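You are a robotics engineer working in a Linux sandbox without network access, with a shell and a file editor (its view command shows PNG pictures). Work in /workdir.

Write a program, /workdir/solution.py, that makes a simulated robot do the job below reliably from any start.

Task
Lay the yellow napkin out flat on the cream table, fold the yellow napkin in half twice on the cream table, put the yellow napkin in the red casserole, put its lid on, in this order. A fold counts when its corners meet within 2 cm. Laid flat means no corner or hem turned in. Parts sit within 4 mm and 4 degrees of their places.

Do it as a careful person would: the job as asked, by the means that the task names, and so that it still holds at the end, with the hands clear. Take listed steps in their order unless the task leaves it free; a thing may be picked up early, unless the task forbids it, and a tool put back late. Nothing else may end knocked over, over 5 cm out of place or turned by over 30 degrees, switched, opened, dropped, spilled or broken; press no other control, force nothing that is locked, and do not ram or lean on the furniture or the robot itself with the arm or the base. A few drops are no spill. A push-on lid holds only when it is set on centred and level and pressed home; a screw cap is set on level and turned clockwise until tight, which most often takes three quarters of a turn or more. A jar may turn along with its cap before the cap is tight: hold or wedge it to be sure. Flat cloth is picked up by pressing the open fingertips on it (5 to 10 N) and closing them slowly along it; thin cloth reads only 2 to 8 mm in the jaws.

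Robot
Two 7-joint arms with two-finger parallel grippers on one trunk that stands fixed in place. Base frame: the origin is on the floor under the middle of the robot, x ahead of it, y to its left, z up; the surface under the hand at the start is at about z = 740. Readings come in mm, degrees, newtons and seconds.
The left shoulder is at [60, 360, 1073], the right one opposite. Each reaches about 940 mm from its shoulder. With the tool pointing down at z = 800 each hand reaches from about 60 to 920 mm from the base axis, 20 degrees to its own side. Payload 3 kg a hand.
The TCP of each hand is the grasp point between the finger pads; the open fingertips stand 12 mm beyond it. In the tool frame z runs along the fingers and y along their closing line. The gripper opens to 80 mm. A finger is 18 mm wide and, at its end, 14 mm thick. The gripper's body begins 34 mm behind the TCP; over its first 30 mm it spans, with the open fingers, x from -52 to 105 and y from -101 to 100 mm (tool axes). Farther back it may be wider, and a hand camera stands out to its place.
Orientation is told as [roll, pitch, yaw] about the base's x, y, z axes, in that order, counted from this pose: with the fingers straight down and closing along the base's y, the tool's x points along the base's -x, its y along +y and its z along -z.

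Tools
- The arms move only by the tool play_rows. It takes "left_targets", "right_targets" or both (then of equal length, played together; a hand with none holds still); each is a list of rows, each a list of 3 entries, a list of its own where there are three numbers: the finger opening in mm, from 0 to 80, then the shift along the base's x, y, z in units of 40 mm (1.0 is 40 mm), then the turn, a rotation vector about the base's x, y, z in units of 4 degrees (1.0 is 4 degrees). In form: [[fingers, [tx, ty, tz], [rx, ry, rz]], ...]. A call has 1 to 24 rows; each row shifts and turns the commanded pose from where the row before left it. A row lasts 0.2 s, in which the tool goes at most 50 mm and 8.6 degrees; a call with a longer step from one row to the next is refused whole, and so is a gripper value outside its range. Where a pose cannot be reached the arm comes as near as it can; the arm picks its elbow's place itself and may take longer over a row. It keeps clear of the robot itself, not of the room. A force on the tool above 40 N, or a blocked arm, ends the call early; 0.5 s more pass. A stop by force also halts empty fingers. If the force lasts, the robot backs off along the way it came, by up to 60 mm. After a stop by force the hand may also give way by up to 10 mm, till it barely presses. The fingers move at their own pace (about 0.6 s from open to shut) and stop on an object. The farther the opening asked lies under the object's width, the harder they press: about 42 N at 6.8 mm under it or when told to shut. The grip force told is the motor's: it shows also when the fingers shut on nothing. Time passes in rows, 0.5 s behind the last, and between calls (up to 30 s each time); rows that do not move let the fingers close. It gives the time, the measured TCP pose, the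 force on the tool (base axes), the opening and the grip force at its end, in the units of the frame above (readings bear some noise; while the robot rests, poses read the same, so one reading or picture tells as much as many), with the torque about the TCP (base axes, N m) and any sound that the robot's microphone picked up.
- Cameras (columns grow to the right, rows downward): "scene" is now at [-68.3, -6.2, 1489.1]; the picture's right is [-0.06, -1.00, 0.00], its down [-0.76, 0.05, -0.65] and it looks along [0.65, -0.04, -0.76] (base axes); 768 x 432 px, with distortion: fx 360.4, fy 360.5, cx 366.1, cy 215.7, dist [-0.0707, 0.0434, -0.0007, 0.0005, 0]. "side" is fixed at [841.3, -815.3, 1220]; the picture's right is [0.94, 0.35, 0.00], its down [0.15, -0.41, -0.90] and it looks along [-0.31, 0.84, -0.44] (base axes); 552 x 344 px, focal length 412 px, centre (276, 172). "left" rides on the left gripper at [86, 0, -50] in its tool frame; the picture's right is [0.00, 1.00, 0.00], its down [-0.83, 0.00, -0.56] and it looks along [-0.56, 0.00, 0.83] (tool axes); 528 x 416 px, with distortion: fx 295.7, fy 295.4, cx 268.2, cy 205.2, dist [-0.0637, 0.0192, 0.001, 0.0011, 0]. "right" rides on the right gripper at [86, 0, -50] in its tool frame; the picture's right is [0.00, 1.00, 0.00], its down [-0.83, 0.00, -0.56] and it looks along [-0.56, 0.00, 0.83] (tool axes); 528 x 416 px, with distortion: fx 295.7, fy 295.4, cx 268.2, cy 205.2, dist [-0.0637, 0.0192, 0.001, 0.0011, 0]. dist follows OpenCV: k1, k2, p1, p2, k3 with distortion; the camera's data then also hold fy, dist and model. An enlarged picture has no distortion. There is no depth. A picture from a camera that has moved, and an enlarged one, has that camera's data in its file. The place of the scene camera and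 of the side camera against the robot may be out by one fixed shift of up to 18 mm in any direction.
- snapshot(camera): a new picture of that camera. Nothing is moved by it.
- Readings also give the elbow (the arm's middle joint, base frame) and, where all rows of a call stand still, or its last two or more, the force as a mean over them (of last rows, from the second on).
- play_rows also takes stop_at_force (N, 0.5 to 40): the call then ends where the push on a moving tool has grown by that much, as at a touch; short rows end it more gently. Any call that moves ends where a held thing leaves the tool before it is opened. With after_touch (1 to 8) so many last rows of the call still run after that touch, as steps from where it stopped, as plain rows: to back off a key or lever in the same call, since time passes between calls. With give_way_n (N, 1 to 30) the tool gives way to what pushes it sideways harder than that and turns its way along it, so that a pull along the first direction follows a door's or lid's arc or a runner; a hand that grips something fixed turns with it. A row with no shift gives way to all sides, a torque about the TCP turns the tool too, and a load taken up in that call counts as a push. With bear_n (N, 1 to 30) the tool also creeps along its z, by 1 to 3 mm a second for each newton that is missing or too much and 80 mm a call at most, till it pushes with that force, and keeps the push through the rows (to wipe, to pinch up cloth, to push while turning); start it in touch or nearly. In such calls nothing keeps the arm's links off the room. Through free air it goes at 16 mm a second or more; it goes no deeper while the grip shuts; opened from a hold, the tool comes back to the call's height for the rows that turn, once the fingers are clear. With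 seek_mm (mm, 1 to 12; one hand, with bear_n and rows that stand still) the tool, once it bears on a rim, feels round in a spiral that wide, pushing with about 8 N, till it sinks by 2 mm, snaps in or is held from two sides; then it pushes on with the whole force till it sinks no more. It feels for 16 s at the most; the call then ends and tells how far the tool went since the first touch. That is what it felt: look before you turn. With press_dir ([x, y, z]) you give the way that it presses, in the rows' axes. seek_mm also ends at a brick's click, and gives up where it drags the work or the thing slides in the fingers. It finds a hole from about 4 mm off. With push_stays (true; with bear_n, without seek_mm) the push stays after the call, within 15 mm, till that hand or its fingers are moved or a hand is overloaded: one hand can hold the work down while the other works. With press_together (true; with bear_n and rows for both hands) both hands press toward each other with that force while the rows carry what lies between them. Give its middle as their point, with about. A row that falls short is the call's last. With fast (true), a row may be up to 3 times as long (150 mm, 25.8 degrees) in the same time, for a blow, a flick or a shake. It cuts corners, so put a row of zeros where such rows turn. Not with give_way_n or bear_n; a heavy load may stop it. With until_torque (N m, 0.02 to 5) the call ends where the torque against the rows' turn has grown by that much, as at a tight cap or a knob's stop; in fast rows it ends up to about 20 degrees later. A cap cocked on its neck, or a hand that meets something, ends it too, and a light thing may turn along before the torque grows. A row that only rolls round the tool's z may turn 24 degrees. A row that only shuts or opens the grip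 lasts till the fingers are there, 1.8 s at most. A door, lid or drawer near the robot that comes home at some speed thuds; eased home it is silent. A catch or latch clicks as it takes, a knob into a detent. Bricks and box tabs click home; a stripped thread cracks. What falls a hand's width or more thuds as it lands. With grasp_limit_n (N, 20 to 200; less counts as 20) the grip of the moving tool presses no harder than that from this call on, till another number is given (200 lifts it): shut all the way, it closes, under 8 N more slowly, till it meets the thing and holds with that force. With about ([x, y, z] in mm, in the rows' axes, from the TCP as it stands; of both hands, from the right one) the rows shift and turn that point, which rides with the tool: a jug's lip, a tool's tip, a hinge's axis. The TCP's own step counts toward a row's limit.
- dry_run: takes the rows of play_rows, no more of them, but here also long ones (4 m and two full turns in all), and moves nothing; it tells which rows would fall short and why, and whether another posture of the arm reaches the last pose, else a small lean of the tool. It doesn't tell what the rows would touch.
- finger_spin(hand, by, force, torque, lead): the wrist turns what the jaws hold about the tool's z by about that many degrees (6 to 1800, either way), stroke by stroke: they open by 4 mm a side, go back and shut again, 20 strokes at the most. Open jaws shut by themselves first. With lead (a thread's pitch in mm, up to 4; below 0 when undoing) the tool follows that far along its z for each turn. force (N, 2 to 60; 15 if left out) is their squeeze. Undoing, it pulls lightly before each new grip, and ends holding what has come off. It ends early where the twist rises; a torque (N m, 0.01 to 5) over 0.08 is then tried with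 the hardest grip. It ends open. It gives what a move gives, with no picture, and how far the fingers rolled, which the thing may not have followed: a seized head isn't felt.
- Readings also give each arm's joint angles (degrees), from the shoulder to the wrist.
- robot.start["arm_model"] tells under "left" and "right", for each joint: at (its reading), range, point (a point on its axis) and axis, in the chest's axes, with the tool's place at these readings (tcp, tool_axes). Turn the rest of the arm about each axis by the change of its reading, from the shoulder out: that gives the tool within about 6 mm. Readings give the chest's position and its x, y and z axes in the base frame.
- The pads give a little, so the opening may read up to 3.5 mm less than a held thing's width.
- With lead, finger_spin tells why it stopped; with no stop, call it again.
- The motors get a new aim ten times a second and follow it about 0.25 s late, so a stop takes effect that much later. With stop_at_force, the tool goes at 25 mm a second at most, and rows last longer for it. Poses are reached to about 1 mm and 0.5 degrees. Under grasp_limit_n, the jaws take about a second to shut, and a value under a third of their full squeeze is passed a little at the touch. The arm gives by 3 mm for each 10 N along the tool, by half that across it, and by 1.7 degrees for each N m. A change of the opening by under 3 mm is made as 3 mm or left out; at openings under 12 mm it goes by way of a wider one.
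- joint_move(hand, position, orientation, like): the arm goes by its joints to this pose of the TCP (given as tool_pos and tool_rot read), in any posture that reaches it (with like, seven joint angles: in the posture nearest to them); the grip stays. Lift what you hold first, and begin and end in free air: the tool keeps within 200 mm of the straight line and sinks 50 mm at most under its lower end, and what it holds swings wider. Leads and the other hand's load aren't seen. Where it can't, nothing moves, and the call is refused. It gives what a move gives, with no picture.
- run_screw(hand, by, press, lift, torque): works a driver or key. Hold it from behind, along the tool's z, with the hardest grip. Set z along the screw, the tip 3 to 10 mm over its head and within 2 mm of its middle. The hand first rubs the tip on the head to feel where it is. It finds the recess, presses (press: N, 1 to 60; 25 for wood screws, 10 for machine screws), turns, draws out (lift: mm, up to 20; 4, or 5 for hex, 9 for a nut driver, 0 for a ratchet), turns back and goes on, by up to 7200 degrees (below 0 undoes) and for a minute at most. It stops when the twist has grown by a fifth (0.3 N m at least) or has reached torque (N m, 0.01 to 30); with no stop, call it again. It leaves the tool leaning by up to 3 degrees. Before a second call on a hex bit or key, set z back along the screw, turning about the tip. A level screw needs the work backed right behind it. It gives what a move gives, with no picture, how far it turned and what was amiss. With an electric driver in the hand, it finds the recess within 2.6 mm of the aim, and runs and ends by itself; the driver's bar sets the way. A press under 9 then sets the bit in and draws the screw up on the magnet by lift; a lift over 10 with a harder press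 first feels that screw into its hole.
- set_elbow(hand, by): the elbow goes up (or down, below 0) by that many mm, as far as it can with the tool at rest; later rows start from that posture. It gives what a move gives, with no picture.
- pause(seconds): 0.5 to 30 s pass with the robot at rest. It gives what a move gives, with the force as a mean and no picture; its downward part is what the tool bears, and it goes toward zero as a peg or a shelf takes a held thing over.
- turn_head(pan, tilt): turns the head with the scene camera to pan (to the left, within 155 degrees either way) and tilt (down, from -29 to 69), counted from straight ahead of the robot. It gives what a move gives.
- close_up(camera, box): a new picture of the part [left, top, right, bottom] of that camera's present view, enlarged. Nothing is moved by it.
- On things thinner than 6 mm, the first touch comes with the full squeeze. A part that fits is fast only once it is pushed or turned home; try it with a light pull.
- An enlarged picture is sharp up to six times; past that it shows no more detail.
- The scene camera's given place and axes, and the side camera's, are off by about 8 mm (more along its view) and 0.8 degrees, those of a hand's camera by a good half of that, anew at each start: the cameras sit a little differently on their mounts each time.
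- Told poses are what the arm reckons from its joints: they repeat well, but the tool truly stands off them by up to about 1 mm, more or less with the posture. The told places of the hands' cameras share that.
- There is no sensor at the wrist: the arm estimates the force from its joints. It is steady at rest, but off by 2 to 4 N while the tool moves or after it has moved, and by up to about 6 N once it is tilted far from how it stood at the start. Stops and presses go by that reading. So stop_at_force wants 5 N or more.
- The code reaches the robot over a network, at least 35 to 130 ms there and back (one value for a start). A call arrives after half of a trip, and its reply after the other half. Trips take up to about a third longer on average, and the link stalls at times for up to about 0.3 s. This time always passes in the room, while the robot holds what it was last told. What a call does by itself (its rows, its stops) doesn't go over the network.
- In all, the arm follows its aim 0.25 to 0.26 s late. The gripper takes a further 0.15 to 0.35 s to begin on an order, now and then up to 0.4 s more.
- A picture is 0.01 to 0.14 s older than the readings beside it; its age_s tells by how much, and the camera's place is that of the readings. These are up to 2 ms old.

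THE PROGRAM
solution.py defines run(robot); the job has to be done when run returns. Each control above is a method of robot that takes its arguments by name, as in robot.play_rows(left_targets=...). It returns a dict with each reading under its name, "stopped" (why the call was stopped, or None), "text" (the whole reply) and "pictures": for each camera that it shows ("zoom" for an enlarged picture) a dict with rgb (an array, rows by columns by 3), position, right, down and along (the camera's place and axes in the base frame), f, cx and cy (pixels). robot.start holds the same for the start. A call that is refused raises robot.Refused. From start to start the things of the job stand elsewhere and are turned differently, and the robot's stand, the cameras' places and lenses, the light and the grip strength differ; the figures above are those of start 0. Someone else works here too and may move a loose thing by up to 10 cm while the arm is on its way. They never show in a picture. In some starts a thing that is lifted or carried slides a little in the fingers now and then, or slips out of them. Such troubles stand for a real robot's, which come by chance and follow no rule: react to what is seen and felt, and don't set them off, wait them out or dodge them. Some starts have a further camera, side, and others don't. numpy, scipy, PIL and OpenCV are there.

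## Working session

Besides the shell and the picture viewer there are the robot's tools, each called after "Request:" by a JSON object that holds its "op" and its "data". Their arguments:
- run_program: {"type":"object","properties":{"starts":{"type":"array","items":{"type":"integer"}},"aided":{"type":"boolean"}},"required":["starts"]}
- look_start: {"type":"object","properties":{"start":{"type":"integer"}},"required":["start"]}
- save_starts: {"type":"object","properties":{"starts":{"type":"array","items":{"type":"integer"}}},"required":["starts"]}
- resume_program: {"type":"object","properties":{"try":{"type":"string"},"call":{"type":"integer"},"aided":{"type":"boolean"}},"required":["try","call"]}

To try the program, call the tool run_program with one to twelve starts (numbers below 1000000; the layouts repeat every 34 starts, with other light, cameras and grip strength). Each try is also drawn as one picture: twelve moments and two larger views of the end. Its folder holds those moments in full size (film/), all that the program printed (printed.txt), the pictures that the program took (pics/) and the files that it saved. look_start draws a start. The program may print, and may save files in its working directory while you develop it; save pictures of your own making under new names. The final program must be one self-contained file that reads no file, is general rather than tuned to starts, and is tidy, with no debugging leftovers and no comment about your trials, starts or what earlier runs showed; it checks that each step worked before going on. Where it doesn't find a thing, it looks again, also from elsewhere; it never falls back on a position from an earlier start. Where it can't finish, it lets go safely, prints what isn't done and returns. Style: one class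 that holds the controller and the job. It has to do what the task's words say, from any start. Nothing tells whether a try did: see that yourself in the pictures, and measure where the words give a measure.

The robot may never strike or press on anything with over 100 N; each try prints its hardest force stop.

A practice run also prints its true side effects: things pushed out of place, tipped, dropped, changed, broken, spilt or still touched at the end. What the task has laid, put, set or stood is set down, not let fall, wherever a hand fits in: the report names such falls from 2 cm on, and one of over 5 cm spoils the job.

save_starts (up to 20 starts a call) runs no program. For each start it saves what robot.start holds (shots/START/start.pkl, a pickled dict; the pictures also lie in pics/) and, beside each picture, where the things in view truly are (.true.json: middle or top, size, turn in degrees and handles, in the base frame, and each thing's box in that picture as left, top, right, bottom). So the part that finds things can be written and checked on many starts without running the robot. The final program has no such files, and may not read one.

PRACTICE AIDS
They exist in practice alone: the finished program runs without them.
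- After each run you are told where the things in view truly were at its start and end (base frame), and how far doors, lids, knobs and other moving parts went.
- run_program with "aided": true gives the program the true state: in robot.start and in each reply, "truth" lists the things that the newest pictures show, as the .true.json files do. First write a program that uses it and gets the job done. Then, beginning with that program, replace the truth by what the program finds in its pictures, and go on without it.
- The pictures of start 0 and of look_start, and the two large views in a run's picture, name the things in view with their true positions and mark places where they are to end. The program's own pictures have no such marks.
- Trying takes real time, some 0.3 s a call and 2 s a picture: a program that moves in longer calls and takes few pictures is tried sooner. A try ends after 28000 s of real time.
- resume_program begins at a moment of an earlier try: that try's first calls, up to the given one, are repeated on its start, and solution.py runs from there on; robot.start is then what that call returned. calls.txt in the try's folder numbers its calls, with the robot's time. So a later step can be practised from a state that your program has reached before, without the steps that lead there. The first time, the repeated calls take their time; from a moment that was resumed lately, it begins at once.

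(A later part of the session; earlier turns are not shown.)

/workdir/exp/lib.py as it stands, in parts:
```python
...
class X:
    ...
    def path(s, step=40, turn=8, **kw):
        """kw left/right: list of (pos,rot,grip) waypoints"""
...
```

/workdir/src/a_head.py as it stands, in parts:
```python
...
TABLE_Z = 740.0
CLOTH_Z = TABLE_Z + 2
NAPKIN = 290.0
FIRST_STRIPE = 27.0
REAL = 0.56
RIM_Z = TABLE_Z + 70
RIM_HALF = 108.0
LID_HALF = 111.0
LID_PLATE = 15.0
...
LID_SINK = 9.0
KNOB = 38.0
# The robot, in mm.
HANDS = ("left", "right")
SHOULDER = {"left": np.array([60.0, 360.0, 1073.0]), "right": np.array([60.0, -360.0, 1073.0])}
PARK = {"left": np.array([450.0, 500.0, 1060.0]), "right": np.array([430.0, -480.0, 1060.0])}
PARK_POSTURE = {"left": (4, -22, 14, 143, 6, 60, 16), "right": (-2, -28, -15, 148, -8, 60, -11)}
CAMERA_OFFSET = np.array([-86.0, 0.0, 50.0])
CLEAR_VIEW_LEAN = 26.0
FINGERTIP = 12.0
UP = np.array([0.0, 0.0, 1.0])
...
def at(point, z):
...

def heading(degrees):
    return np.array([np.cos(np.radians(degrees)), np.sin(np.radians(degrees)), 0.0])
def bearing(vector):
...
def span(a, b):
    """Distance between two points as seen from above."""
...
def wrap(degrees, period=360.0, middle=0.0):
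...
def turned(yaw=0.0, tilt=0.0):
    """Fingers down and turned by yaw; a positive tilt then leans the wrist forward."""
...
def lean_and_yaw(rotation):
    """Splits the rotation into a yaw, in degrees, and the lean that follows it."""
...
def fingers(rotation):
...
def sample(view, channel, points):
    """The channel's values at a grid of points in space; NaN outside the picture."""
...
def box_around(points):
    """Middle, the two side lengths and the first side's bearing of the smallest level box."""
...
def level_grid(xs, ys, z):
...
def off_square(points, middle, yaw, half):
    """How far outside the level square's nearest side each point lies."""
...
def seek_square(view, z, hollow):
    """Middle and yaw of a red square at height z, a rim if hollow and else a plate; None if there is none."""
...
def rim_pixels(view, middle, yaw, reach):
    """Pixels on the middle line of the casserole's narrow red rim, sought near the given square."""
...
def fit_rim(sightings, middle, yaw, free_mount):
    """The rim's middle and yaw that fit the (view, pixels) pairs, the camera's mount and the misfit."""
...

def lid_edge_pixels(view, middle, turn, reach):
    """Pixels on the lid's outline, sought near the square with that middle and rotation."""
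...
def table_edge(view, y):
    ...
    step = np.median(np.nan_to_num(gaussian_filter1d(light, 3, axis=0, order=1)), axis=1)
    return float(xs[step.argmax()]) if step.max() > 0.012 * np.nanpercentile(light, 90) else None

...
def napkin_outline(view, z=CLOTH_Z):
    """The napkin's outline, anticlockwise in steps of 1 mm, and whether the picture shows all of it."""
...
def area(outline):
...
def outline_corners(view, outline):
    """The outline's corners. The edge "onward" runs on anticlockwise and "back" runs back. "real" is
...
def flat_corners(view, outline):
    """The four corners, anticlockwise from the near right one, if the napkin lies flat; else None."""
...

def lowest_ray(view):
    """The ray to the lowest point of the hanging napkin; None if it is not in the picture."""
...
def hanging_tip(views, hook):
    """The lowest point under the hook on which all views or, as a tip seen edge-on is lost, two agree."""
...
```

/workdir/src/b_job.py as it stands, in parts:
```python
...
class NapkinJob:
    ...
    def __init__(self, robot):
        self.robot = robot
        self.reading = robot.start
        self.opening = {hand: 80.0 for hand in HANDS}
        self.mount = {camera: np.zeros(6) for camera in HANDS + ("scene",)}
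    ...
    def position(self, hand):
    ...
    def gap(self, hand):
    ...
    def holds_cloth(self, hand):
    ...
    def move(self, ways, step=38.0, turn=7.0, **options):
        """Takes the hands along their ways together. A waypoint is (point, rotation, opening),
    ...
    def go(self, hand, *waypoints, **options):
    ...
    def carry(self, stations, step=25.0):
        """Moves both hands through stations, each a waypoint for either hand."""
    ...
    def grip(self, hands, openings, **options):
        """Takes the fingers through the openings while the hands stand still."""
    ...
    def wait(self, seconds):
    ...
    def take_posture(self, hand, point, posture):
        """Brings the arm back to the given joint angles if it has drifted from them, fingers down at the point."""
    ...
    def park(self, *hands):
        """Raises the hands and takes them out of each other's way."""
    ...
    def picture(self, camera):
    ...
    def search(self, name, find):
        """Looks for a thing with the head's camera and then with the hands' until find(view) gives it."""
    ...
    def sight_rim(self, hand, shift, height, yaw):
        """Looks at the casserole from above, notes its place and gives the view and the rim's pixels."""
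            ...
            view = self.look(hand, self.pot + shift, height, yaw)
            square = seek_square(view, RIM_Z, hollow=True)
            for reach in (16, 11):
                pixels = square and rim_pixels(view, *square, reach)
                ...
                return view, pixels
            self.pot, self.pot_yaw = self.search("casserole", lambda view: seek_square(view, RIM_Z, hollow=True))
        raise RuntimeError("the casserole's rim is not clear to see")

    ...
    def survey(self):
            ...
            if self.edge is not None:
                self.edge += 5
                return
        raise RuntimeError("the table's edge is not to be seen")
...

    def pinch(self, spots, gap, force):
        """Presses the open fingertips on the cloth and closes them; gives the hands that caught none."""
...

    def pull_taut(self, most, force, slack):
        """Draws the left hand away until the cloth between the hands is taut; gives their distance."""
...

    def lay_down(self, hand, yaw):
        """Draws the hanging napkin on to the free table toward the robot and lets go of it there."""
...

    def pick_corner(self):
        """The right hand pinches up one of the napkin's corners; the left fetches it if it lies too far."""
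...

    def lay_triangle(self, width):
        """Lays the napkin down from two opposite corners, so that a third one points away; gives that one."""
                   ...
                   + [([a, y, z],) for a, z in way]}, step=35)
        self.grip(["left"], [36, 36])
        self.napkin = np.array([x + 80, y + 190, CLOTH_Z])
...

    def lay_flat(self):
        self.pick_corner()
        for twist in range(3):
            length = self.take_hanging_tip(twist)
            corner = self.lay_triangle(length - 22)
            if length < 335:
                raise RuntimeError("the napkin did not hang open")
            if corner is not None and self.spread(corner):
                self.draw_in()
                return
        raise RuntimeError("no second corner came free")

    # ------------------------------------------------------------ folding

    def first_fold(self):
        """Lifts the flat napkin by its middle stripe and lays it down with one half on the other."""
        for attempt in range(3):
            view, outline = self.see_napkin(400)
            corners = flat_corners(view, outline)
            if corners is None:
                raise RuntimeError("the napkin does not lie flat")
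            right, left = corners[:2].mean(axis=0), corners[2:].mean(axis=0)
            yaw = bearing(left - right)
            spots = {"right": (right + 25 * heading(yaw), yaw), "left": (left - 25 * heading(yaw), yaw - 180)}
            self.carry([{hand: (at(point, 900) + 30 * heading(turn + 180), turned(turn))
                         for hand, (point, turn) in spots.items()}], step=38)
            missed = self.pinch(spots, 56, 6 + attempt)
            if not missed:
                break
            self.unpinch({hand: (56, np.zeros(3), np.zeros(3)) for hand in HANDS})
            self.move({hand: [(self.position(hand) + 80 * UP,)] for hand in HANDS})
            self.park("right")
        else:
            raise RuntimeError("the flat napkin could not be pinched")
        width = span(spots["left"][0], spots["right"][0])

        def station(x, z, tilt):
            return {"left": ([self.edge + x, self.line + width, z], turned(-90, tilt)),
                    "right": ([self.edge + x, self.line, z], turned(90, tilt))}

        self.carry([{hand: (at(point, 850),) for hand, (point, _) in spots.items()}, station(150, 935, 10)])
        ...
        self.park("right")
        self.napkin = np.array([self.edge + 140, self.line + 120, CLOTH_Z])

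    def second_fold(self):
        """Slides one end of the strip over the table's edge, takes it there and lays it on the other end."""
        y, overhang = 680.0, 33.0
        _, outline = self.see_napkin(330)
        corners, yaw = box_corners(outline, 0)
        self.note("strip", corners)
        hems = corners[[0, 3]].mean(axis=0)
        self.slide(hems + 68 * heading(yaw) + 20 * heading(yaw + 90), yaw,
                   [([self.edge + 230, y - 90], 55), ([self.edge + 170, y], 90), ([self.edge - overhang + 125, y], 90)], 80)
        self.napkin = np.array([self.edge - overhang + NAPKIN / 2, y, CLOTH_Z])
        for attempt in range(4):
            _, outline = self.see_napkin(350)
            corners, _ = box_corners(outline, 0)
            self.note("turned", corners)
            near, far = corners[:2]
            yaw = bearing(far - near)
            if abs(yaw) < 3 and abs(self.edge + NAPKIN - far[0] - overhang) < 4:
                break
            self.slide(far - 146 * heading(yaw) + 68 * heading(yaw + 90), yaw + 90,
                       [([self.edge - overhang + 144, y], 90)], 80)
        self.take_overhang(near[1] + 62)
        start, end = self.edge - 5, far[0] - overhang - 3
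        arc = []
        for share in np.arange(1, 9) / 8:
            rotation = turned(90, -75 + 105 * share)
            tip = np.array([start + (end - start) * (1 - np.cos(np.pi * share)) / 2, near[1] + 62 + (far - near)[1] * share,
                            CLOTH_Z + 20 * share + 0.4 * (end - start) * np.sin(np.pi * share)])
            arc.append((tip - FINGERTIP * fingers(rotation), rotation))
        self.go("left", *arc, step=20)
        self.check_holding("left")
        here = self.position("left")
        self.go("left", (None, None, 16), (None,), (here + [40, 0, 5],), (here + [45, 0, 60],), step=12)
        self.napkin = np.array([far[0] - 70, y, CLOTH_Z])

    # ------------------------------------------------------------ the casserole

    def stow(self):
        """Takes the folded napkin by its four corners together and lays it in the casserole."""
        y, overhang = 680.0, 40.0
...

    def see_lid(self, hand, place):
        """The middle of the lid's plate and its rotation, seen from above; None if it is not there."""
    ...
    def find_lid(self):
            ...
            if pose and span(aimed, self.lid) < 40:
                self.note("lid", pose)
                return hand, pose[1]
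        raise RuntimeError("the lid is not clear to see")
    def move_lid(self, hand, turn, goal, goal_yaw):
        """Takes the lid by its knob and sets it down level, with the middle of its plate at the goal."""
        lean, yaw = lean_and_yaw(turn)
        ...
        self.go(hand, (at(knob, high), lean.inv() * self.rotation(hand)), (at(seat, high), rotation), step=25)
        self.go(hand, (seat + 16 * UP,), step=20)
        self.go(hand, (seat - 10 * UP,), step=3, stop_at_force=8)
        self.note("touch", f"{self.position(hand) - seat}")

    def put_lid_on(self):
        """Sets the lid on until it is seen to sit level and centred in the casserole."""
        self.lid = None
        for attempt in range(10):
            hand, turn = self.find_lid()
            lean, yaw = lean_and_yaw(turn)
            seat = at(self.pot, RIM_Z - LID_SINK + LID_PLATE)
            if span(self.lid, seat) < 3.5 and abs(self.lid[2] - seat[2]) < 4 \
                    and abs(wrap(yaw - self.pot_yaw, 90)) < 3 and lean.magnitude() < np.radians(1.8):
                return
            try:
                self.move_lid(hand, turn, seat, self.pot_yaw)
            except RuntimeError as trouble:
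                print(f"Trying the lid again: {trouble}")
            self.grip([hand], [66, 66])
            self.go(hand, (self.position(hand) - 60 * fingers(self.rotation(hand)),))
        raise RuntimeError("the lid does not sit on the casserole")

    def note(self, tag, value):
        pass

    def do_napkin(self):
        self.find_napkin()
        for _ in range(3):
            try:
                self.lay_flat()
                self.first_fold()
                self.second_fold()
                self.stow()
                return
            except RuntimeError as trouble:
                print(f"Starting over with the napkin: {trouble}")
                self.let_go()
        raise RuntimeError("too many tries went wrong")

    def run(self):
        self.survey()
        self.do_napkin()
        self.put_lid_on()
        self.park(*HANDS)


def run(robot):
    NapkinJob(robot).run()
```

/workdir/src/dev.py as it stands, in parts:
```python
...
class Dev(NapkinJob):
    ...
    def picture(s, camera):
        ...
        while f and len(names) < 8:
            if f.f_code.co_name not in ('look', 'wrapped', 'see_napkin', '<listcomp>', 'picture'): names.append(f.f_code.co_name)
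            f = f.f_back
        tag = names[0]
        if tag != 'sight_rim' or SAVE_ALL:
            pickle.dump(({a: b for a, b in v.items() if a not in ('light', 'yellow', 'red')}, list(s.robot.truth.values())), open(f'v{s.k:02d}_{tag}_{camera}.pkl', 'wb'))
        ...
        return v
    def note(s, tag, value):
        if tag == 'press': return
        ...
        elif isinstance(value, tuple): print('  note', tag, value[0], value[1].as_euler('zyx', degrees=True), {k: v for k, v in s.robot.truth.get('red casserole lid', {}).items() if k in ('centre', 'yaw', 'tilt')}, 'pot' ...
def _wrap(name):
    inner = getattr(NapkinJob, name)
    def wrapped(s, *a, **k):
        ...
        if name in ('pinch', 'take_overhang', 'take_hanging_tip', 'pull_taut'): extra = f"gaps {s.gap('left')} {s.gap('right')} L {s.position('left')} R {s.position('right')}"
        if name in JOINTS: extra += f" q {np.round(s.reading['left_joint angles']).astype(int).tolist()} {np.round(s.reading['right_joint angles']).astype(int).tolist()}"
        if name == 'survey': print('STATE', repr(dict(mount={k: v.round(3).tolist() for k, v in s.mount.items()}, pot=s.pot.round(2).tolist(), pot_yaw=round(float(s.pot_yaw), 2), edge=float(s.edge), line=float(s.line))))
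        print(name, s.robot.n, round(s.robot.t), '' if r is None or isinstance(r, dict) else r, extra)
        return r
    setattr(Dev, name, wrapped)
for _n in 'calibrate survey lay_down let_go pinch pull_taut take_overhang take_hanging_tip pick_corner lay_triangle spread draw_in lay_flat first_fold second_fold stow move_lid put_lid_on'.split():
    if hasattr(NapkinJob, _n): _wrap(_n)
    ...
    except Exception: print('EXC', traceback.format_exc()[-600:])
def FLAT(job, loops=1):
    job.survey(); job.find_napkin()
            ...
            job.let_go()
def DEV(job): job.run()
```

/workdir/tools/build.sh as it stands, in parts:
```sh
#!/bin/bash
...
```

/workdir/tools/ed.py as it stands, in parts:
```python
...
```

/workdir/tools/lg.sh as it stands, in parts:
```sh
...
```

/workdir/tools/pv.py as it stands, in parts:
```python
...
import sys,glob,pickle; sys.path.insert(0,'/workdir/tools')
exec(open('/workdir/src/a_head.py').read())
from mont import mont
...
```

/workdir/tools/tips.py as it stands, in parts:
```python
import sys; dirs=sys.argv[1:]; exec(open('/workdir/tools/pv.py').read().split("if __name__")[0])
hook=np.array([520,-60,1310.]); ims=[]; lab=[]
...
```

```bash
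cd /workdir && cp src/b_job.py exp/b_job_084.py && cp src/a_head.py exp/a_head_084.py && cat > /tmp/e2.py <<'E'
import sys; sys.path.insert(0,'/workdir/tools')
from ed import Ed
e=Ed('/workdir/src/a_head.py')
e.rep('''CLOTH_Z = TABLE_Z + 2
''','''TABLE_NOSE = 5.0
CLOTH_Z = TABLE_Z + 2
''')
e.rep('''RIM_Z = TABLE_Z + 70
''','''POT_FLOOR_Z = TABLE_Z + 8
RIM_Z = TABLE_Z + 70
''')
e.rep('''HANDS = ("left", "right")
''','''HANDS = ("left", "right")
OTHER = {"left": "right", "right": "left"}
SIDE = {"left": 1, "right": -1}
''')
e.rep('''CAMERA_OFFSET =''','''HOOK_POSTURE = {"left": (-23, 2, -10, 81, 0, 97, -33), "right": (23, 2, 10, 81, 0, 97, 33)}
FOLDING_LANE = 680.0
CAMERA_OFFSET =''')
e.rep('''def heading(degrees):''','''def sided(hand, x, y, z):
    """The point with its y counted toward the hand's own side."""
    return np.array([x, y * SIDE[hand], z], float)


def heading(degrees):''')
e.rep('''def lid_edge_pixels(''','''def find_rim(view):
    """The rim's middle, its yaw and its pixels; None if the view does not show it clearly."""
    square, pixels = seek_square(view, RIM_Z, hollow=True), None
    for reach in (16, 11):
        pixels = square and rim_pixels(view, *square, reach)
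        square = None if pixels is None else fit_rim([(view, pixels)], *square, free_mount=False)[:2]
    return square and (*square, pixels)


def lid_edge_pixels(''')
e.rep('return float(xs[step.argmax()]) if','return float(xs[step.argmax()]) + TABLE_NOSE if')
e.rep('''def lowest_ray(view):''','''def folded_to(outline, corners, sides):
    """Whether the outline fills the box with these corners, and the box's sides stay in the (least, most) ranges.
    A fold that misses its edge makes a side longer."""
    lengths = np.linalg.norm(corners - np.roll(corners, -1, axis=0), axis=1)
    return abs(area(outline) / area(corners) - 1) < 0.08 and all(a < n < b for n, (a, b) in zip(lengths, sides))


def lowest_ray(view):''')
e.save()

e=Ed('/workdir/src/b_job.py')
e.rep('''        self.reading = robot.start
''','''        self.troubles = (RuntimeError, robot.Refused)
        self.reading = robot.start
''')
e.between('            square = seek_square(view, RIM_Z, hollow=True)\n            for reach','            self.pot, self.pot_yaw = self.search("casserole", lambda view: seek_square(view, RIM_Z, hollow=True))\n        raise','''            if rim := find_rim(view):
                self.pot, self.pot_yaw, pixels = rim
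                return view, pixels
''')
e.rep('''                self.edge += 5
''','')
e.between('    def pinch(self, spots','    def pull_taut','''    def pinch(self, spots, gap, force, feel=False):
        """Presses the open fingertips on the cloth and closes them; gives the hands that caught none.
        A spot is a point on the cloth and the hand's yaw. With feel, the cloth may lie in a heap."""
        def station(height):
            return {hand: [(point + height * UP, turned(yaw), gap)] for hand, (point, yaw) in spots.items()}

        over = max(self.position(hand)[2] - point[2] for hand, (point, _) in spots.items())
        self.move(station(np.clip(over, 40, 110)))
        self.move(station(50 if feel else 27))
        self.move(station(15), **({"step": 5, "stop_at_force": 12} if feel else {}))
        self.grip(spots, [gap] * 3, bear_n=force)
        with suppress(RuntimeError):
            self.grip(spots, list(range(gap - 6, 11, -6)) + [0, 0], bear_n=force)
            self.move({hand: [(self.position(hand) + 14 * UP,)] for hand in spots}, step=15)
        return [hand for hand in spots if not self.holds_cloth(hand)]

    def pinch_up(self, hand, point, yaw, gap, feel=False):
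        """Pinches the cloth at the point with one hand, a little wider and harder after a miss."""
        for attempt in range(3):
            if not self.pinch({hand: (point, yaw)}, gap + 5 * attempt, 7 + attempt, feel):
                return True
            self.go(hand, (self.position(hand) + 25 * UP, None, gap))
        return False

''')
e.between('    def lay_down(self','    def lay_triangle','''    def lay_down(self, hand):
        """Draws the hanging napkin on to the free table toward the robot and lets go of it there."""
        here, x = self.position(hand), self.edge + 90
        y, yaw = (FOLDING_LANE - 20, -90) if hand == "left" else (self.line, 0)
        self.go(hand, (at(here, max(here[2], 860)),), ([500, (here[1] + y) / 2, 1200], turned(yaw)),
                ([x + 250, y, 1150],), ([x + 240, y, 1060],), ([x + 150, y, 900],), ([x + 30, y, 785],),
                ([x, y, TABLE_Z + 28],), step=30)
        self.go(hand, (None, None, 36), (None,), ([x - 15, y, TABLE_Z + 80],), step=15)
        self.napkin = np.array([x + 130, y, CLOTH_Z])

    def let_go(self):
        """Sets down whatever cloth the hands hold and takes them clear of the table."""
        for hand in HANDS:
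            here, axis = self.position(hand), fingers(self.rotation(hand))
            on_table = here[0] > self.edge + 20 and here[2] < TABLE_Z + 45
            if on_table or not self.holds_cloth(hand) or self.holds_cloth(OTHER[hand]):
                with suppress(*self.troubles):
                    self.grip([hand], [max(40, self.opening[hand])] * 2)
                    self.go(hand, (here - 50 * axis,))
        self.park(*[hand for hand in HANDS if not self.holds_cloth(hand)])
        for hand in HANDS:
            if self.holds_cloth(hand):
                with suppress(*self.troubles):
                    self.lay_down(hand)
                self.park(hand)

    # ------------------------------------------------------------ laying the napkin flat

    def spots_to_pinch(self, view, outline):
        """(merit, point, yaw) of places to pinch: near the napkin's corners and, failing those, anywhere on it."""
        def covered(points):
            return bool((sample(view, "yellow", np.array([points])) > 0.2).all())

        def fits(point, yaw):
            body = point + level_grid(np.linspace(-105, 52, 8), np.linspace(-101, 101, 9), 0) @ turned(yaw).as_matrix().T
            return point[0] > self.edge + 20 and off_square(body, self.pot, self.pot_yaw, RIM_HALF + 20).min() > 0

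        on_table = [(2 * (corner["real"] > REAL) + corner["real"] / 4 + corner[along][1] / 20,
                     corner["point"] + 22 * corner[along] + 33 * corner[across], bearing(corner[along]))
                    for corner in outline_corners(view, outline)
                    for along, across in (("back", "onward"), ("onward", "back"))]
        middle = box_around(outline)[0]
        on_table += [(-2, point, yaw) for point in outline[::25] * 0.6 + middle * 0.4 for yaw in (0, 90)
                     if covered([point + 24 * way * heading(yaw + 90) for way in (-1, 1)])]
        spots = [spot for spot in on_table if fits(spot[1], spot[2]) and fits(spot[1], spot[2] + 180)]
        for yaw in self.pot_yaw + np.array([0, 90, 180, 270]):
            for along in range(-60, 61, 20):
                point = self.pot + RIM_HALF * heading(yaw) + along * heading(yaw + 90)
                if covered([point + shift * heading(yaw + 90) for shift in (-32, 0, 32)]):
                    spots.append((-4, point, yaw))
        return spots + [(-6, at(self.pot, POT_FLOOR_Z + 2), self.pot_yaw + 45)] * covered([at(self.pot, POT_FLOOR_Z)])

    def pick_up(self):
        """Pinches up the napkin, by a corner if it shows one; gives the hand that holds it."""
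        tried = []
        for _ in range(5):
            choices = [(merit + (hand == "right") - point[0] / 1000 - 2 * sum(span(point, old) < 25 for old in tried),
                        hand, point, wrap(yaw, 180, 0 if hand == "right" else -30))
                       for merit, point, yaw in self.spots_to_pinch(*self.see_napkin(420))
                       for hand in HANDS if 365 < span(point, SHOULDER[hand]) < 800]
            if not choices:
                raise RuntimeError("no hand can get at the napkin")
            _, hand, point, yaw = max(choices, key=lambda choice: choice[0])
            self.park(OTHER[hand])
            if self.pinch_up(hand, point, yaw, 48, feel=True):
                return hand
            tried.append(point)
        raise RuntimeError("the napkin could not be pinched up")

    def take_hanging_tip(self, holder, twist):
        """One hand lets the napkin hang and the other takes its lowest tip; gives the length between."""
        taker, here = OTHER[holder], self.position(holder)
        hook, level = sided(holder, 520, 60, 1310), turned(-90 * SIDE[taker]) * turned(0, -80)
        self.park(taker)
        self.move({holder: [(at(here, max(830, here[2])),), ([520, here[1] * 0.7, max(1150, here[2])],), (hook, turned())],
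                   taker: [(None,), (sided(taker, 540, 420, 1050), turned(-90 * SIDE[taker]), 80),
                           (sided(taker, 600, 260, 990), level)]})
        self.take_posture(holder, hook.tolist(), HOOK_POSTURE[holder])
        for attempt in range(4):
            self.move({holder: [(None, turned(40 * SIDE[holder] * ((attempt + twist) % 3)))],
                       taker: [(sided(taker, 610, 170, 980), level, 80)]})
            self.wait(2)
            views = []
            for x in (610, 530, 450):
                self.go(taker, (sided(taker, x, 170, 980),))
                views.append(self.picture(taker))
            self.check_holding(holder)
            tip = hanging_tip(views, hook)
            if tip is None:
                continue
            spot = tip + 22 * UP + 9 * fingers(level)
            self.go(taker, (spot - 80 * fingers(level),), (spot,), step=30)
            self.grip([taker], [0, 0])
            if self.holds_cloth(taker):
                return float(np.linalg.norm(tip - self.position(holder)))
            self.go(taker, (None, None, 80), (spot - 120 * fingers(level),))
        raise RuntimeError("the hanging napkin's tip could not be taken")

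    def hand_over(self, holder, length):
        """Leaves the napkin to the hand that took its tip, so that it unfolds as it hangs anew."""
        taker = OTHER[holder]
        self.move({taker: [(sided(taker, 500, 60, 1170), turned(-90 * SIDE[taker]) * turned(0, -45))],
                   holder: [(sided(taker, 500, 60 - 0.85 * length, 1190), turned())]}, step=30)
        self.grip([holder], [50] * 3)
        self.move({taker: [(sided(taker, 500, 120, 1220), turned(-90 * SIDE[taker]))],
                   holder: [(self.position(holder) + sided(holder, 0, 80, 30),)]}, step=30)
        self.check_holding(taker)
        return taker

''')
e.between('    def lay_triangle','        self.grip(["left"], [36, 36])','''    def lay_triangle(self, holder, width):
        """Lays the napkin down from two opposite corners, so that a third one points away; gives that one."""
        taker, x, y = OTHER[holder], self.edge + 80, self.line
        self.move({holder: [(sided(holder, 500, 90, 1220),)],
                   taker: [([500, self.position(taker)[1] + 150 * SIDE[taker], 1030],
                            turned(-90 * SIDE[taker]) * turned(0, -45))]}, step=35)
        way = [(x + 275, 1060), (x + 265, 1010), (x + 190, 940), (x + 50, 790), (x, TABLE_Z + 24)]
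        aside = Rotation.from_euler("x", 16, degrees=True)
        self.move({"left": [([480, 40 + width / 2, 1100], turned(-90))] + [([a, y + width, z],) for a, z in way],
                   "right": [([480, 40 - width / 2, 1100], aside)] + [([a, y, z],) for a, z in way]}, step=35)
        self.check_holding("right")
''')
e.between('    def lay_flat(self):','        width = span(spots["left"][0]','''    def lay_flat(self):
        """Opens the napkin in the air and spreads it on the table; gives its four corners."""
        holder = self.pick_up()
        for twist in range(7):
            length = self.take_hanging_tip(holder, twist)
            if length < 335 or twist == 3:
                holder = self.hand_over(holder, length)
                continue
            holder, corner = "right", self.lay_triangle(holder, length - 22)
            if corner is not None and self.spread(corner):
                break
        else:
            raise RuntimeError("the napkin does not open")
        self.draw_in()
        corners = flat_corners(*self.see_napkin(400))
        if corners is None:
            raise RuntimeError("the napkin does not lie flat")
        return corners

    # ------------------------------------------------------------ folding

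    def see_folded(self, height, sides):
        """The folded napkin's corners, anticlockwise from the near right one, and its yaw."""
        self.wait(1)
        _, outline = self.see_napkin(height)
        corners, yaw = box_corners(outline, 0)
        if not folded_to(outline, corners, sides):
            raise RuntimeError("the fold's corners do not meet")
        return corners, yaw

    def first_fold(self, corners):
        """Lifts the flat napkin by its middle line and lays it down with one half on the other."""
        right, left = corners[:2].mean(axis=0), corners[2:].mean(axis=0)
        yaw = bearing(left - right)
        spots = {"right": (right + 25 * heading(yaw), yaw), "left": (left - 25 * heading(yaw), yaw - 180)}
        self.carry([{hand: (at(point, 900) + 30 * heading(turn + 180), turned(turn))
                     for hand, (point, turn) in spots.items()}], step=38)
        for hand in self.pinch(spots, 56, 6):
            if not self.pinch_up(hand, *spots[hand], 56):
                raise RuntimeError("the flat napkin could not be pinched")
''')
e.between('        self.napkin = np.array([self.edge + 140, self.line + 120, CLOTH_Z])\n\n    def second_fold','    def see_lid','''        self.napkin = np.array([self.edge + 140, self.line + 120, CLOTH_Z])
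        return self.see_folded(330, [(136, 158), (282, 318), (136, 158), (282, 308)])

    def second_fold(self, corners, yaw):
        """Slides one end of the strip over the table's edge, takes it there and lays it on the other end."""
        y, overhang = FOLDING_LANE, 33.0
        self.slide(corners[[0, 3]].mean(axis=0) + 68 * heading(yaw) + 20 * heading(yaw + 90), yaw,
                   [([self.edge + 230, y - 90], 55), ([self.edge + 170, y], 90), ([self.edge - overhang + 125, y], 90)], 80)
        self.napkin = np.array([self.edge - overhang + NAPKIN / 2, y, CLOTH_Z])
        for _ in range(5):
            near, far = box_corners(self.see_napkin(350)[1], 0)[0][:2]
            yaw = bearing(far - near)
            if abs(yaw) < 3 and abs(self.edge + NAPKIN - far[0] - overhang) < 5:
                break
            self.slide(far - 146 * heading(yaw) + 68 * heading(yaw + 90), yaw + 90,
                       [([self.edge - overhang + 144, y], 90)], 80)
        else:
            raise RuntimeError("the strip does not lie square to the table's edge")
        self.take_overhang(near[1] + 62)
        start, end = self.edge - 5, far[0] - overhang - 3
        arc = []
        for share in np.arange(1, 9) / 8:
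            rotation = turned(90, -75 + 65 * share + 40 * np.sin(np.pi * share ** 2))
            tip = np.array([start + (end - start) * (1 - np.cos(np.pi * share)) / 2, near[1] + 62 + (far - near)[1] * share,
                            CLOTH_Z + 17 * share + 0.4 * (end - start) * np.sin(np.pi * share)])
            arc.append((tip - FINGERTIP * fingers(rotation), rotation))
        self.go("left", *arc, step=20)
        self.check_holding("left")
        self.open_away(rotation.apply(heading(-90)), 56)
        self.napkin = np.array([far[0] - 70, y, CLOTH_Z])
        return self.see_folded(280, [(138, 161), (138, 160), (136, 164), (138, 174)])

    # ------------------------------------------------------------ the casserole

    def over_pot(self, back, z):
        """A waypoint on the casserole's diagonal, that far back from its middle."""
        return at(self.pot + back * heading(self.pot_yaw + 135), z), turned(self.pot_yaw + 45)

    def stow(self, corners, yaw):
        """Takes the folded napkin by its four corners together and lays it in the casserole."""
        y, overhang = FOLDING_LANE, 40.0
        self.slide(corners[1] + 88 * heading(yaw + 135), yaw + 90,
                   [([self.edge + 150, y], 30), ([self.edge + 120, y], -45), ([self.edge - overhang + 88, y], -45)], 50)
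        self.napkin = np.array([self.edge + 60, y, CLOTH_Z])
        _, outline = self.see_napkin(300)
        if not 28 < self.edge - outline[:, 0].min() < 60:
            raise RuntimeError("the napkin's corners do not reach over the table's edge")
        self.take_overhang(outline[outline[:, 0] < self.edge - 12, 1].mean())
        here = self.position("left")
        self.go("left", (here + [30, 0, 60], turned(90, -55)), ([self.edge + 110, here[1], 900], turned(90, -15)),
                ([470, 500, 1000], turned(45)), step=25)
        for _ in range(4):
            self.go("left", self.over_pot(97, 1000), step=25)
            self.wait(1)
            aimed, rim = self.pot, find_rim(self.picture("left"))
            self.pot, self.pot_yaw = (rim or seek_square(self.picture("scene"), RIM_Z, hollow=True) or (aimed, self.pot_yaw))[:2]
            if rim and span(aimed, self.pot) < 10:
                break
        else:
            raise RuntimeError("the casserole is not under the hand")
        self.check_holding("left")
        self.go("left", *[self.over_pot(*place) for place in ((97, 930), (89, 913), (47, 869), (-7, 802), (-38, 783))], step=15)
        self.go("left", (None, None, 16), (None,), self.over_pot(-84, 783), self.over_pot(-84, 850), step=12)
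        self.napkin = at(self.pot, CLOTH_Z)
        view, _ = self.sight_rim("left", np.zeros(3), 270, 0)
        outline, _ = napkin_outline(view, RIM_Z)
        if outline is None or off_square(outline, self.pot, self.pot_yaw, RIM_HALF).max() > 0:
            raise RuntimeError("the napkin is not inside the casserole")

''')
e.rep('''    def pull_taut''','''    def open_away(self, way, gap):
        """The left hand lets go with one finger standing still while the other draws out from under the cloth."""
        here = self.position("left")
        self.go("left", *[(here + way * gap * share / 2, None, gap * share) for share in (0.25, 0.5, 0.75, 1, 1)], step=12)
        self.go("left", (self.position("left") + 60 * UP,), step=15)

    def pull_taut''')
e.rep('''                self.note("lid", pose)
''','')
e.rep('''        self.note("touch", f"{self.position(hand) - seat}")
''','')
e.between('    def note(self','def run(robot):','''    def do_napkin(self):
        self.find_napkin()
        for _ in range(self.TRIES):
            try:
                flat = self.lay_flat()
                strip = self.first_fold(flat)
                square = self.second_fold(*strip)
                self.stow(*square)
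                return
            except self.troubles as trouble:
                print(f"Starting over with the napkin: {trouble}")
                self.let_go()
        raise RuntimeError("too many tries went wrong")

    TRIES = 3

    def run(self):
        self.survey()
        self.do_napkin()
        self.put_lid_on()
        self.park(*HANDS)


''')
e.save()
e=Ed('/workdir/src/dev.py')
e.between('    def note(s, tag','def _wrap','''_bc = box_corners
def box_corners(outline, yaw):
    c, y = _bc(outline, yaw); print('  box', c[:, :2].round().astype(int).tolist(), np.linalg.norm(c - np.roll(c, -1, 0), axis=1).round(), round(area(outline) / area(c), 3)); return c, y
''')
e.rep("'wrapped', 'see_napkin',","'wrapped', 'see_napkin', 'see_folded',")
e.rep("if tag != 'sight_rim' or SAVE_ALL:","if tag == 'sight_rim' and names[1] == 'stow': tag = 'inpot'\n        if tag != 'sight_rim' or SAVE_ALL:")
e.rep("'' if r is None or isinstance(r, dict) else r","'' if r is None or isinstance(r, (dict, tuple, np.ndarray)) else r")
e.rep("pick_corner lay_triangle","pick_up hand_over find_lid lay_triangle")
e.rep("        if name in JOINTS","        if name == 'find_lid': extra = f\"{s.lid} {r[1].as_euler('zyx', degrees=True)} true { {k: v for k, v in s.robot.truth.get('red casserole lid', {}).items() if k in ('centre', 'yaw', 'tilt')} } pot {s.pot} {s.pot_yaw:.1f} {s.robot.truth.get('red casserole', {}).get('centre')}\"\n        if name in JOINTS")
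e.between("def FLAT(job","def DEV(job): job.run()","")
e.save()
E
python3 /tmp/e2.py && sed -i 's/\^pick_corner/^pick_up/' tools/lg.sh && tools/build.sh '' && python3 - <<'E'
import numpy as np
exec(open('/workdir/src/a_head.py').read())
print((turned(-90)*turned(0,-80)).as_matrix().round(3)); print(Rotation.from_euler("yz",[-80,-90],degrees=True).as_matrix().round(3))
print([round(-75+65*s+40*np.sin(np.pi*s**2)) for s in np.arange(1,9)/8],[round(-75+105*s) for s in np.arange(1,9)/8])
print(turned(90,-10).apply(heading(-90)))
E
```

```text
[[-0.     1.    -0.   ]
 [-0.174  0.     0.985]
 [ 0.985  0.     0.174]]
[[-0.     1.    -0.   ]
 [-0.174  0.     0.985]
 [ 0.985  0.     0.174]]
[-65, -51, -34, -14, 3, 13, 9, -10] [-62, -49, -36, -22, -9, 4, 17, 30]
[ 9.84807753e-01 -1.05301114e-16  1.73648178e-01]
```

```bash
cd /workdir && cat > /tmp/e3.py <<'E'
import sys; sys.path.insert(0,'/workdir/tools')
from ed import Ed
e=Ed('/workdir/src/b_job.py')
e.rep("turned(90, -75 + 65 * share + 40 * np.sin(np.pi * share ** 2))","turned(90, -75 + 105 * share)")
e.rep("CLOTH_Z + 17 * share","CLOTH_Z + 20 * share")
e.rep('''        self.go("left", *arc, step=20)
        self.check_holding("left")
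''','''        rotation = turned(90, -10)
        self.go("left", *arc, (at(tip, CLOTH_Z + 17) - FINGERTIP * fingers(rotation), rotation), step=20)
        self.check_holding("left")
''')
e.between('    def put_lid_on(self):','    def do_napkin','''    def put_lid_on(self):
        """Sets the lid on until it is seen to sit level and centred; now and then it is set aside
        for a fresh look at the casserole."""
        for attempt in range(12):
            hand, turn = self.find_lid()
            lean, yaw = lean_and_yaw(turn)
            seat = at(self.pot, RIM_Z - LID_SINK + LID_PLATE)
            if span(self.lid, seat) < 3.5 and abs(self.lid[2] - seat[2]) < 4 \\
                    and abs(wrap(yaw - self.pot_yaw, 90)) < 3 and lean.magnitude() < np.radians(1.8):
                return
            aside = attempt % 3 == 2 and span(self.lid, seat) < 220
            goal = np.array([500, self.pot[1] + 290, TABLE_Z + LID_PLATE]) if aside else seat
            try:
                self.move_lid(hand, turn, goal, self.pot_yaw)
            except self.troubles as trouble:
                print(f"Trying the lid again: {trouble}")
            self.release_lid(hand)
            if aside:
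                self.sight_rim(hand, np.zeros(3), 270, 0)
        raise RuntimeError("the lid does not sit on the casserole")

''')
e.rep('''        self.go(hand, (seat + 16 * UP,), step=20)
        self.go(hand, (seat - 10 * UP,), step=3, stop_at_force=8)
''','''        self.go(hand, (seat + 22 * UP,), step=20)

    def release_lid(self, hand):
        """Lowers the lid, if the hand holds it, until it rests, and lets go of it."""
        if self.opening[hand] == 0 and self.gap(hand) > KNOB / 2:
            self.go(hand, (at(self.position(hand), TABLE_Z + LID_PLATE),), step=3, stop_at_force=8)
        self.grip([hand], [66, 66])
        self.go(hand, (self.position(hand) - 60 * fingers(self.rotation(hand)),))
''')
e.rep('"""Takes the lid by its knob and sets it down level, with the middle of its plate at the goal."""','"""Takes the lid by its knob and holds it level, with the middle of its plate just over the goal."""')
e.save()
e=Ed('/workdir/src/dev.py')
e.rep("stow move_lid","stow release_lid")
e.rep("        if name in JOINTS","        if name == 'release_lid': extra = f'{s.position(a[0])}'\n        if name in JOINTS")
e.save()
E
python3 /tmp/e3.py && tools/build.sh ''
```

```text
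(no output)
```

Request:
{"op": "run_program", "data": {"starts": [119,120,121,122,123,124], "aided": true}}

```text
start 119: the program ran to its end; ended at 902 s after 423 calls; force stops 0; side effects: none; picture: runs/089_start119/film.png
truly, at the start (base frame, mm): yellow napkin middle [605.0, -285.0, 746.0], its own corners [[531.0, -287.0, 741.0], [427.0, -380.0, 742.0], [619.0, -223.0, 742.0], [798.0, -218.0, 749.0]], 54% lying open; cream table top [647.0, 345.0, 740.0], turned -90.0 degrees; hot box top [415.0, -20.0, 748.0], turned -90.0 degrees; red casserole lid middle [733.0, 17.0, 763.0], turned -101.0 degrees; red casserole middle [415.0, -20.0, 775.0], turned -90.0 degrees
truly, at the end (base frame, mm): yellow napkin middle [445.0, 399.0, 741.0], its own corners [[301.0, 231.0, 741.0], [561.0, 298.0, 742.0], [589.0, 552.0, 741.0], [293.0, 529.0, 741.0]], 100% lying open; cream table top [647.0, 345.0, 740.0], turned -90.0 degrees; hot box top [415.0, -20.0, 748.0], turned -90.0 degrees; red casserole lid middle [733.0, 17.0, 763.0], turned -101.0 degrees

start 120: the program ran to its end; ended at 731 s after 343 calls; force stops 0; side effects: none; picture: runs/089_start120/film.png
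truly, at the start (base frame, mm): yellow napkin middle [714.0, -292.0, 746.0], its own corners [[639.0, -286.0, 741.0], [533.0, -378.0, 741.0], [723.0, -228.0, 743.0], [912.0, -239.0, 749.0]], 54% lying open; cream table top [647.0, 345.0, 740.0], turned -90.0 degrees; hot box top [415.0, -20.0, 748.0], turned -90.0 degrees; red casserole lid middle [707.0, 17.0, 763.0], turned 179.0 degrees; red casserole middle [415.0, -20.0, 775.0], turned -90.0 degrees
truly, at the end (base frame, mm): yellow napkin middle [385.0, 407.0, 743.0], its own corners [[324.0, 535.0, 752.0], [356.0, 246.0, 745.0], [284.0, 284.0, 741.0], [328.0, 568.0, 741.0]], 55% lying open; cream table top [647.0, 345.0, 740.0], turned -90.0 degrees; hot box top [415.0, -20.0, 748.0], turned -90.0 degrees; red casserole lid middle [707.0, 17.0, 763.0], turned 179.0 degrees

start 121: the program ran to its end; ended at 374 s after 239 calls; force stops 0; side effects: chapati cloth on the floor; picture: runs/089_start121/film.png
truly, at the start (base frame, mm): yellow napkin middle [650.0, -206.0, 746.0], its own corners [[580.0, -203.0, 741.0], [462.0, -276.0, 741.0], [662.0, -143.0, 743.0], [852.0, -168.0, 749.0]], 54% lying open; cream table top [647.0, 445.0, 740.0], turned -90.0 degrees; hot box top [415.0, 80.0, 748.0], turned -90.0 degrees; red casserole lid middle [795.0, 152.0, 763.0], turned 128.0 degrees; red casserole middle [415.0, 80.0, 775.0], turned -90.0 degrees
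truly, at the end (base frame, mm): yellow napkin middle [226.0, 575.0, 14.0], its own corners [[260.0, 658.0, 1.0], [257.0, 468.0, 1.0], [320.0, 605.0, 1.0], [220.0, 739.0, 2.0]], 34% lying open; cream table top [647.0, 445.0, 740.0], turned -90.0 degrees; hot box top [415.0, 80.0, 748.0], turned -90.0 degrees; red casserole lid middle [795.0, 152.0, 763.0], turned 128.0 degrees

start 122: the program ran to its end; ended at 275 s after 127 calls; force stops 1, the hardest at 40 N; side effects: none; picture: runs/089_start122/film.png
truly, at the start (base frame, mm): yellow napkin middle [664.0, -279.0, 746.0], its own corners [[581.0, -280.0, 741.0], [495.0, -388.0, 743.0], [684.0, -219.0, 742.0], [849.0, -196.0, 752.0]], 56% lying open; cream table top [647.0, 345.0, 740.0], turned -90.0 degrees; hot box top [415.0, -20.0, 748.0], turned -90.0 degrees; red casserole lid middle [751.0, 80.0, 763.0], turned -31.0 degrees; red casserole middle [415.0, -20.0, 775.0], turned -90.0 degrees
truly, at the end (base frame, mm): yellow napkin middle [386.0, 397.0, 742.0], its own corners [[319.0, 549.0, 741.0], [317.0, 258.0, 745.0], [315.0, 253.0, 745.0], [317.0, 546.0, 741.0]], 54% lying open; cream table top [647.0, 345.0, 740.0], turned -90.0 degrees; hot box top [415.0, -20.0, 748.0], turned -90.0 degrees; red casserole lid middle [751.0, 80.0, 763.0], turned -31.0 degrees

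start 123: the program ran to its end; ended at 277 s after 126 calls; force stops 1, the hardest at 40 N; side effects: none; picture: runs/089_start123/film.png
truly, at the start (base frame, mm): yellow napkin middle [695.0, -236.0, 746.0], its own corners [[625.0, -239.0, 741.0], [523.0, -340.0, 742.0], [701.0, -169.0, 747.0], [887.0, -166.0, 749.0]], 54% lying open; cream table top [647.0, 395.0, 740.0], turned -90.0 degrees; hot box top [415.0, 30.0, 748.0], turned -90.0 degrees; red casserole lid middle [719.0, 99.0, 763.0], turned 153.0 degrees; red casserole middle [415.0, 30.0, 775.0], turned -90.0 degrees
truly, at the end (base frame, mm): yellow napkin middle [385.0, 395.0, 741.0], its own corners [[317.0, 548.0, 741.0], [314.0, 251.0, 742.0], [315.0, 253.0, 741.0], [316.0, 544.0, 741.0]], 53% lying open; cream table top [647.0, 395.0, 740.0], turned -90.0 degrees; hot box top [415.0, 30.0, 748.0], turned -90.0 degrees; red casserole lid middle [719.0, 99.0, 763.0], turned 153.0 degrees

start 124: the program ran to its end; ended at 511 s after 239 calls; force stops 0; side effects: none; picture: runs/089_start124/film.png
truly, at the start (base frame, mm): yellow napkin middle [732.0, -225.0, 746.0], its own corners [[667.0, -249.0, 741.0], [575.0, -351.0, 742.0], [735.0, -163.0, 743.0], [906.0, -118.0, 749.0]], 55% lying open; cream table top [697.0, 395.0, 740.0], turned -90.0 degrees; hot box top [465.0, 30.0, 748.0], turned -90.0 degrees; red casserole lid middle [819.0, 113.0, 763.0], turned 107.0 degrees; red casserole middle [465.0, 30.0, 775.0], turned -90.0 degrees
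truly, at the end (base frame, mm): yellow napkin middle [440.0, 403.0, 743.0], its own corners [[374.0, 586.0, 741.0], [381.0, 513.0, 748.0], [423.0, 232.0, 741.0], [328.0, 299.0, 753.0]], 60% lying open; cream table top [697.0, 395.0, 740.0], turned -90.0 degrees; hot box top [466.0, 28.0, 748.0], turned -90.0 degrees; red casserole lid middle [819.0, 113.0, 763.0], turned 107.0 degrees
```

```bash
cd /workdir; tools/lg.sh 089 "^pinch|^pull|^spread|^draw|pic.*(pick_u|lay_tri|draw_in|second_fold)|^take_over" 150 | sed 's/ q \[.*//; s/ oc \[.*//'
```

```text
== start119
take_hanging_tip 57 94 380.7 gaps 1.7 1.7
  pic 21 call 89 lay_flat open 1.0 top 748 pair 294 all 421
  pic 22 call 105 first_fold open 0.52 top 754 pair 6 all 298
  box [[313,250],[460,239],[464,544],[318,548]] [147. 305. 146. 298.] 0.998
first_fold 105 221  
  box [[226,618],[518,585],[542,732],[237,762]] [294. 149. 307. 145.] 0.992
  box [[243,613],[513,608],[523,760],[245,758]] [270. 152. 278. 145.] 0.991
  box [[375,591],[530,608],[522,760],[377,752]] [156. 152. 145. 162.] 0.978
second_fold 130 276  
  pic 26 call 138 stow open 0.28 top 769 pair 8 all 10
  pic 27 call 146 stow open 0.11 top 1021 pair 6 all 12
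  pic 28 call 147 stow open 0.11 top 1021 pair 6 all 12
  pic 29 call 150 stow open 0.11 top 1020 pair 5 all 12
  pic 30 call 151 stow open 0.11 top 1020 pair 5 all 12
  pic 31 call 154 stow open 0.11 top 1020 pair 5 all 12
  pic 32 call 155 stow open 0.11 top 1020 pair 5 all 12
  pic 33 call 158 stow open 0.11 top 1021 pair 5 all 12
  pic 34 call 159 stow open 0.11 top 1021 pair 5 all 12
FAIL stow 159 326 RuntimeError('the casserole is not under the hand')
lay_down 166 346  
take_hanging_tip 189 391 323.5 gaps 2.3 1.7
hand_over 192 399 right 
take_hanging_tip 206 424 364.6 gaps 1.7 1.7
  pic 44 call 238 lay_flat open 1.0 top 750 pair 295 all 420
  pic 45 call 254 first_fold open 0.54 top 761 pair 11 all 303
  box [[313,246],[462,259],[463,565],[316,554]] [149. 306. 147. 308.] 0.984
first_fold 254 553  
  box [[236,615],[524,591],[521,739],[235,762]] [289. 149. 287. 147.] 0.979
  box [[243,612],[514,610],[500,758],[247,758]] [271. 149. 253. 146.] 0.984
  box [[382,596],[542,615],[547,757],[374,756]] [162. 142. 174. 159.] 1.003
FAIL second_fold 279 607 RuntimeError("the fold's corners do not meet")
take_hanging_tip 306 660 354.1 gaps 2.0 2.3
take_hanging_tip 326 700 374.9 gaps 7.8 2.0
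take_hanging_tip 346 738 379.6 gaps 1.7 2.0
take_hanging_tip 367 778 381.7 gaps 2.0 2.0
hand_over 370 784 left 
take_hanging_tip 385 808 374.0 gaps 2.0 1.7
  pic 70 call 417 lay_flat open 1.0 top 749 pair 297 all 431
FAIL lay_flat 417 895 RuntimeError('the napkin does not lie flat')
EXC Traceback (most recent call last):
RuntimeError: too many tries went wrong
== start120
take_hanging_tip 57 95 372.3 gaps 1.7 2.3
  pic 21 call 89 lay_flat open 1.0 top 746 pair 295 all 418
  pic 22 call 105 first_fold open 0.52 top 755 pair 9 all 299
  box [[315,251],[464,262],[461,567],[314,553]] [150. 305. 148. 302.] 0.971
first_fold 105 220  
  box [[241,616],[518,610],[510,758],[245,762]] [277. 148. 264. 147.] 0.972
  box [[244,614],[512,612],[501,761],[244,760]] [268. 149. 257. 146.] 0.979
  box [[386,596],[547,613],[494,762],[376,755]] [162. 158. 118. 159.] 1.016
FAIL second_fold 130 273 RuntimeError("the fold's corners do not meet")
STOP 143 293 stopped in row 6 (left hand): the held thing left the tool; the commanded pose is now the measured one
take_hanging_tip 158 316 226.7 gaps 2.0 1.7
hand_over 161 322 right 
take_hanging_tip 175 346 383.0 gaps 1.6 1.7
  pic 35 call 207 lay_flat open 1.0 top 750 pair 297 all 417
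  pic 36 call 223 first_fold open 0.52 top 755 pair 13 all 300
  box [[310,245],[461,257],[461,562],[313,549]] [151. 305. 149. 304.] 0.969
first_fold 223 473  
  box [[231,618],[525,584],[528,734],[233,765]] [296. 150. 296. 147.] 0.961
  box [[244,614],[511,610],[499,760],[243,759]] [267. 150. 255. 145.] 0.978
  box [[372,604],[532,605],[544,754],[370,757]] [161. 149. 174. 153.] 0.981
FAIL second_fold 248 526 RuntimeError("the fold's corners do not meet")
STOP 261 547 stopped in row 4 (left hand): the held thing left the tool; the commanded pose is now the measured one
take_hanging_tip 276 575 360.3 gaps 2.2 2.0
  pic 46 call 308 lay_flat open 0.99 top 762 pair 290 all 406
  pic 47 call 337 first_fold open 0.55 top 766 pair 82 all 323
  box [[282,283],[457,256],[467,556],[326,570]] [178. 300. 141. 290.] 1.004
FAIL first_fold 337 725 RuntimeError("the fold's corners do not meet")
EXC Traceback (most recent call last):
RuntimeError: too many tries went wrong
== start121
take_hanging_tip 45 82 330.9 gaps 2.0 2.4
hand_over 48 89 left 
take_hanging_tip 62 113 317.8 gaps 2.0 1.8
hand_over 65 121 right 
take_hanging_tip 98 170 378.1 gaps 1.6 1.8
FAIL draw_in 153 271 RuntimeError('the napkin is nowhere to be seen')
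FAIL pick_up 193 320 RuntimeError('the napkin is nowhere to be seen')
FAIL pick_up 233 368 RuntimeError('the napkin is nowhere to be seen')
EXC Traceback (most recent call last):
RuntimeError: too many tries went wrong
== start122
take_hanging_tip 46 80 387.4 gaps 1.6 1.6
  pic 18 call 78 lay_flat open 1.0 top 747 pair 294 all 421
  pic 19 call 94 first_fold open 0.54 top 754 pair 5 all 296
  box [[313,252],[464,241],[464,548],[318,549]] [152. 307. 145. 297.] 0.991
first_fold 94 212  
STOP 97 217 stopped in row 2 (left hand): the force on the tool passed its limit at 40 N (the readings are from after the stop); the commanded pose is
FAIL second_fold 97 217 RuntimeError('stopped in row 2 (left hand): the force on the tool passed its limit at 40 N (the readings are from after the st
SHORT 108 hed as far as the arm can: row 21 (row 21: the arm would meet the other arm; short by 17.0 mm and 2.0 degrees) [ -5. -23. -14. 144.  -6.  59
FAIL pinch 108 235 RuntimeError('a pose was out of reach')
SHORT 120 hed as far as the arm can: row 21 (row 21: the arm would meet the other arm; short by 19.0 mm and 2.0 degrees) [ -5. -23. -14. 144.  -6.  59
FAIL pinch 120 260 RuntimeError('a pose was out of reach')
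EXC Traceback (most recent call last):
RuntimeError: too many tries went wrong
== start123
take_hanging_tip 46 83 358.5 gaps 1.7 2.2
  pic 18 call 78 lay_flat open 1.0 top 746 pair 296 all 417
  pic 19 call 94 first_fold open 0.52 top 753 pair 5 all 298
  box [[313,251],[461,238],[461,544],[316,549]] [149. 306. 145. 297.] 1.004
first_fold 94 213  
STOP 96 217 stopped in row 3 (left hand): the force on the tool passed its limit at 40 N (the readings are from after the stop); the commanded pose is
FAIL second_fold 96 217 RuntimeError('stopped in row 3 (left hand): the force on the tool passed its limit at 40 N (the readings are from after the st
SHORT 107 hed as far as the arm can: row 21 (row 21: the arm would meet the other arm; short by 12.0 mm and 1.0 degrees) [ -4. -23. -15. 144.  -7.  59
FAIL pinch 107 237 RuntimeError('a pose was out of reach')
SHORT 119 hed as far as the arm can: row 21 (row 21: the arm would meet the other arm; short by 11.0 mm and 1.0 degrees) [ -5. -23. -14. 144.  -6.  59
FAIL pinch 119 262 RuntimeError('a pose was out of reach')
EXC Traceback (most recent call last):
RuntimeError: too many tries went wrong
== start124
take_hanging_tip 53 97 369.1 gaps 1.8 1.8
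  pic 18 call 85 lay_flat open 1.0 top 754 pair 288 all 404
FAIL lay_flat 85 177 RuntimeError('the napkin does not lie flat')
take_hanging_tip 112 223 356.3 gaps 2.3 1.8
  pic 25 call 144 lay_flat open 0.95 top 754 pair 278 all 404
FAIL lay_flat 144 306 RuntimeError('the napkin does not lie flat')
take_hanging_tip 171 350 358.9 gaps 2.3 2.1
  pic 32 call 204 lay_flat open 0.99 top 750 pair 292 all 425
  pic 33 call 233 first_fold open 0.6 top 764 pair 117 all 357
  box [[322,295],[511,246],[512,545],[373,588]] [195. 299. 145. 297.] 1.008
FAIL first_fold 233 505 RuntimeError("the fold's corners do not meet")
EXC Traceback (most recent call last):
RuntimeError: too many tries went wrong
```

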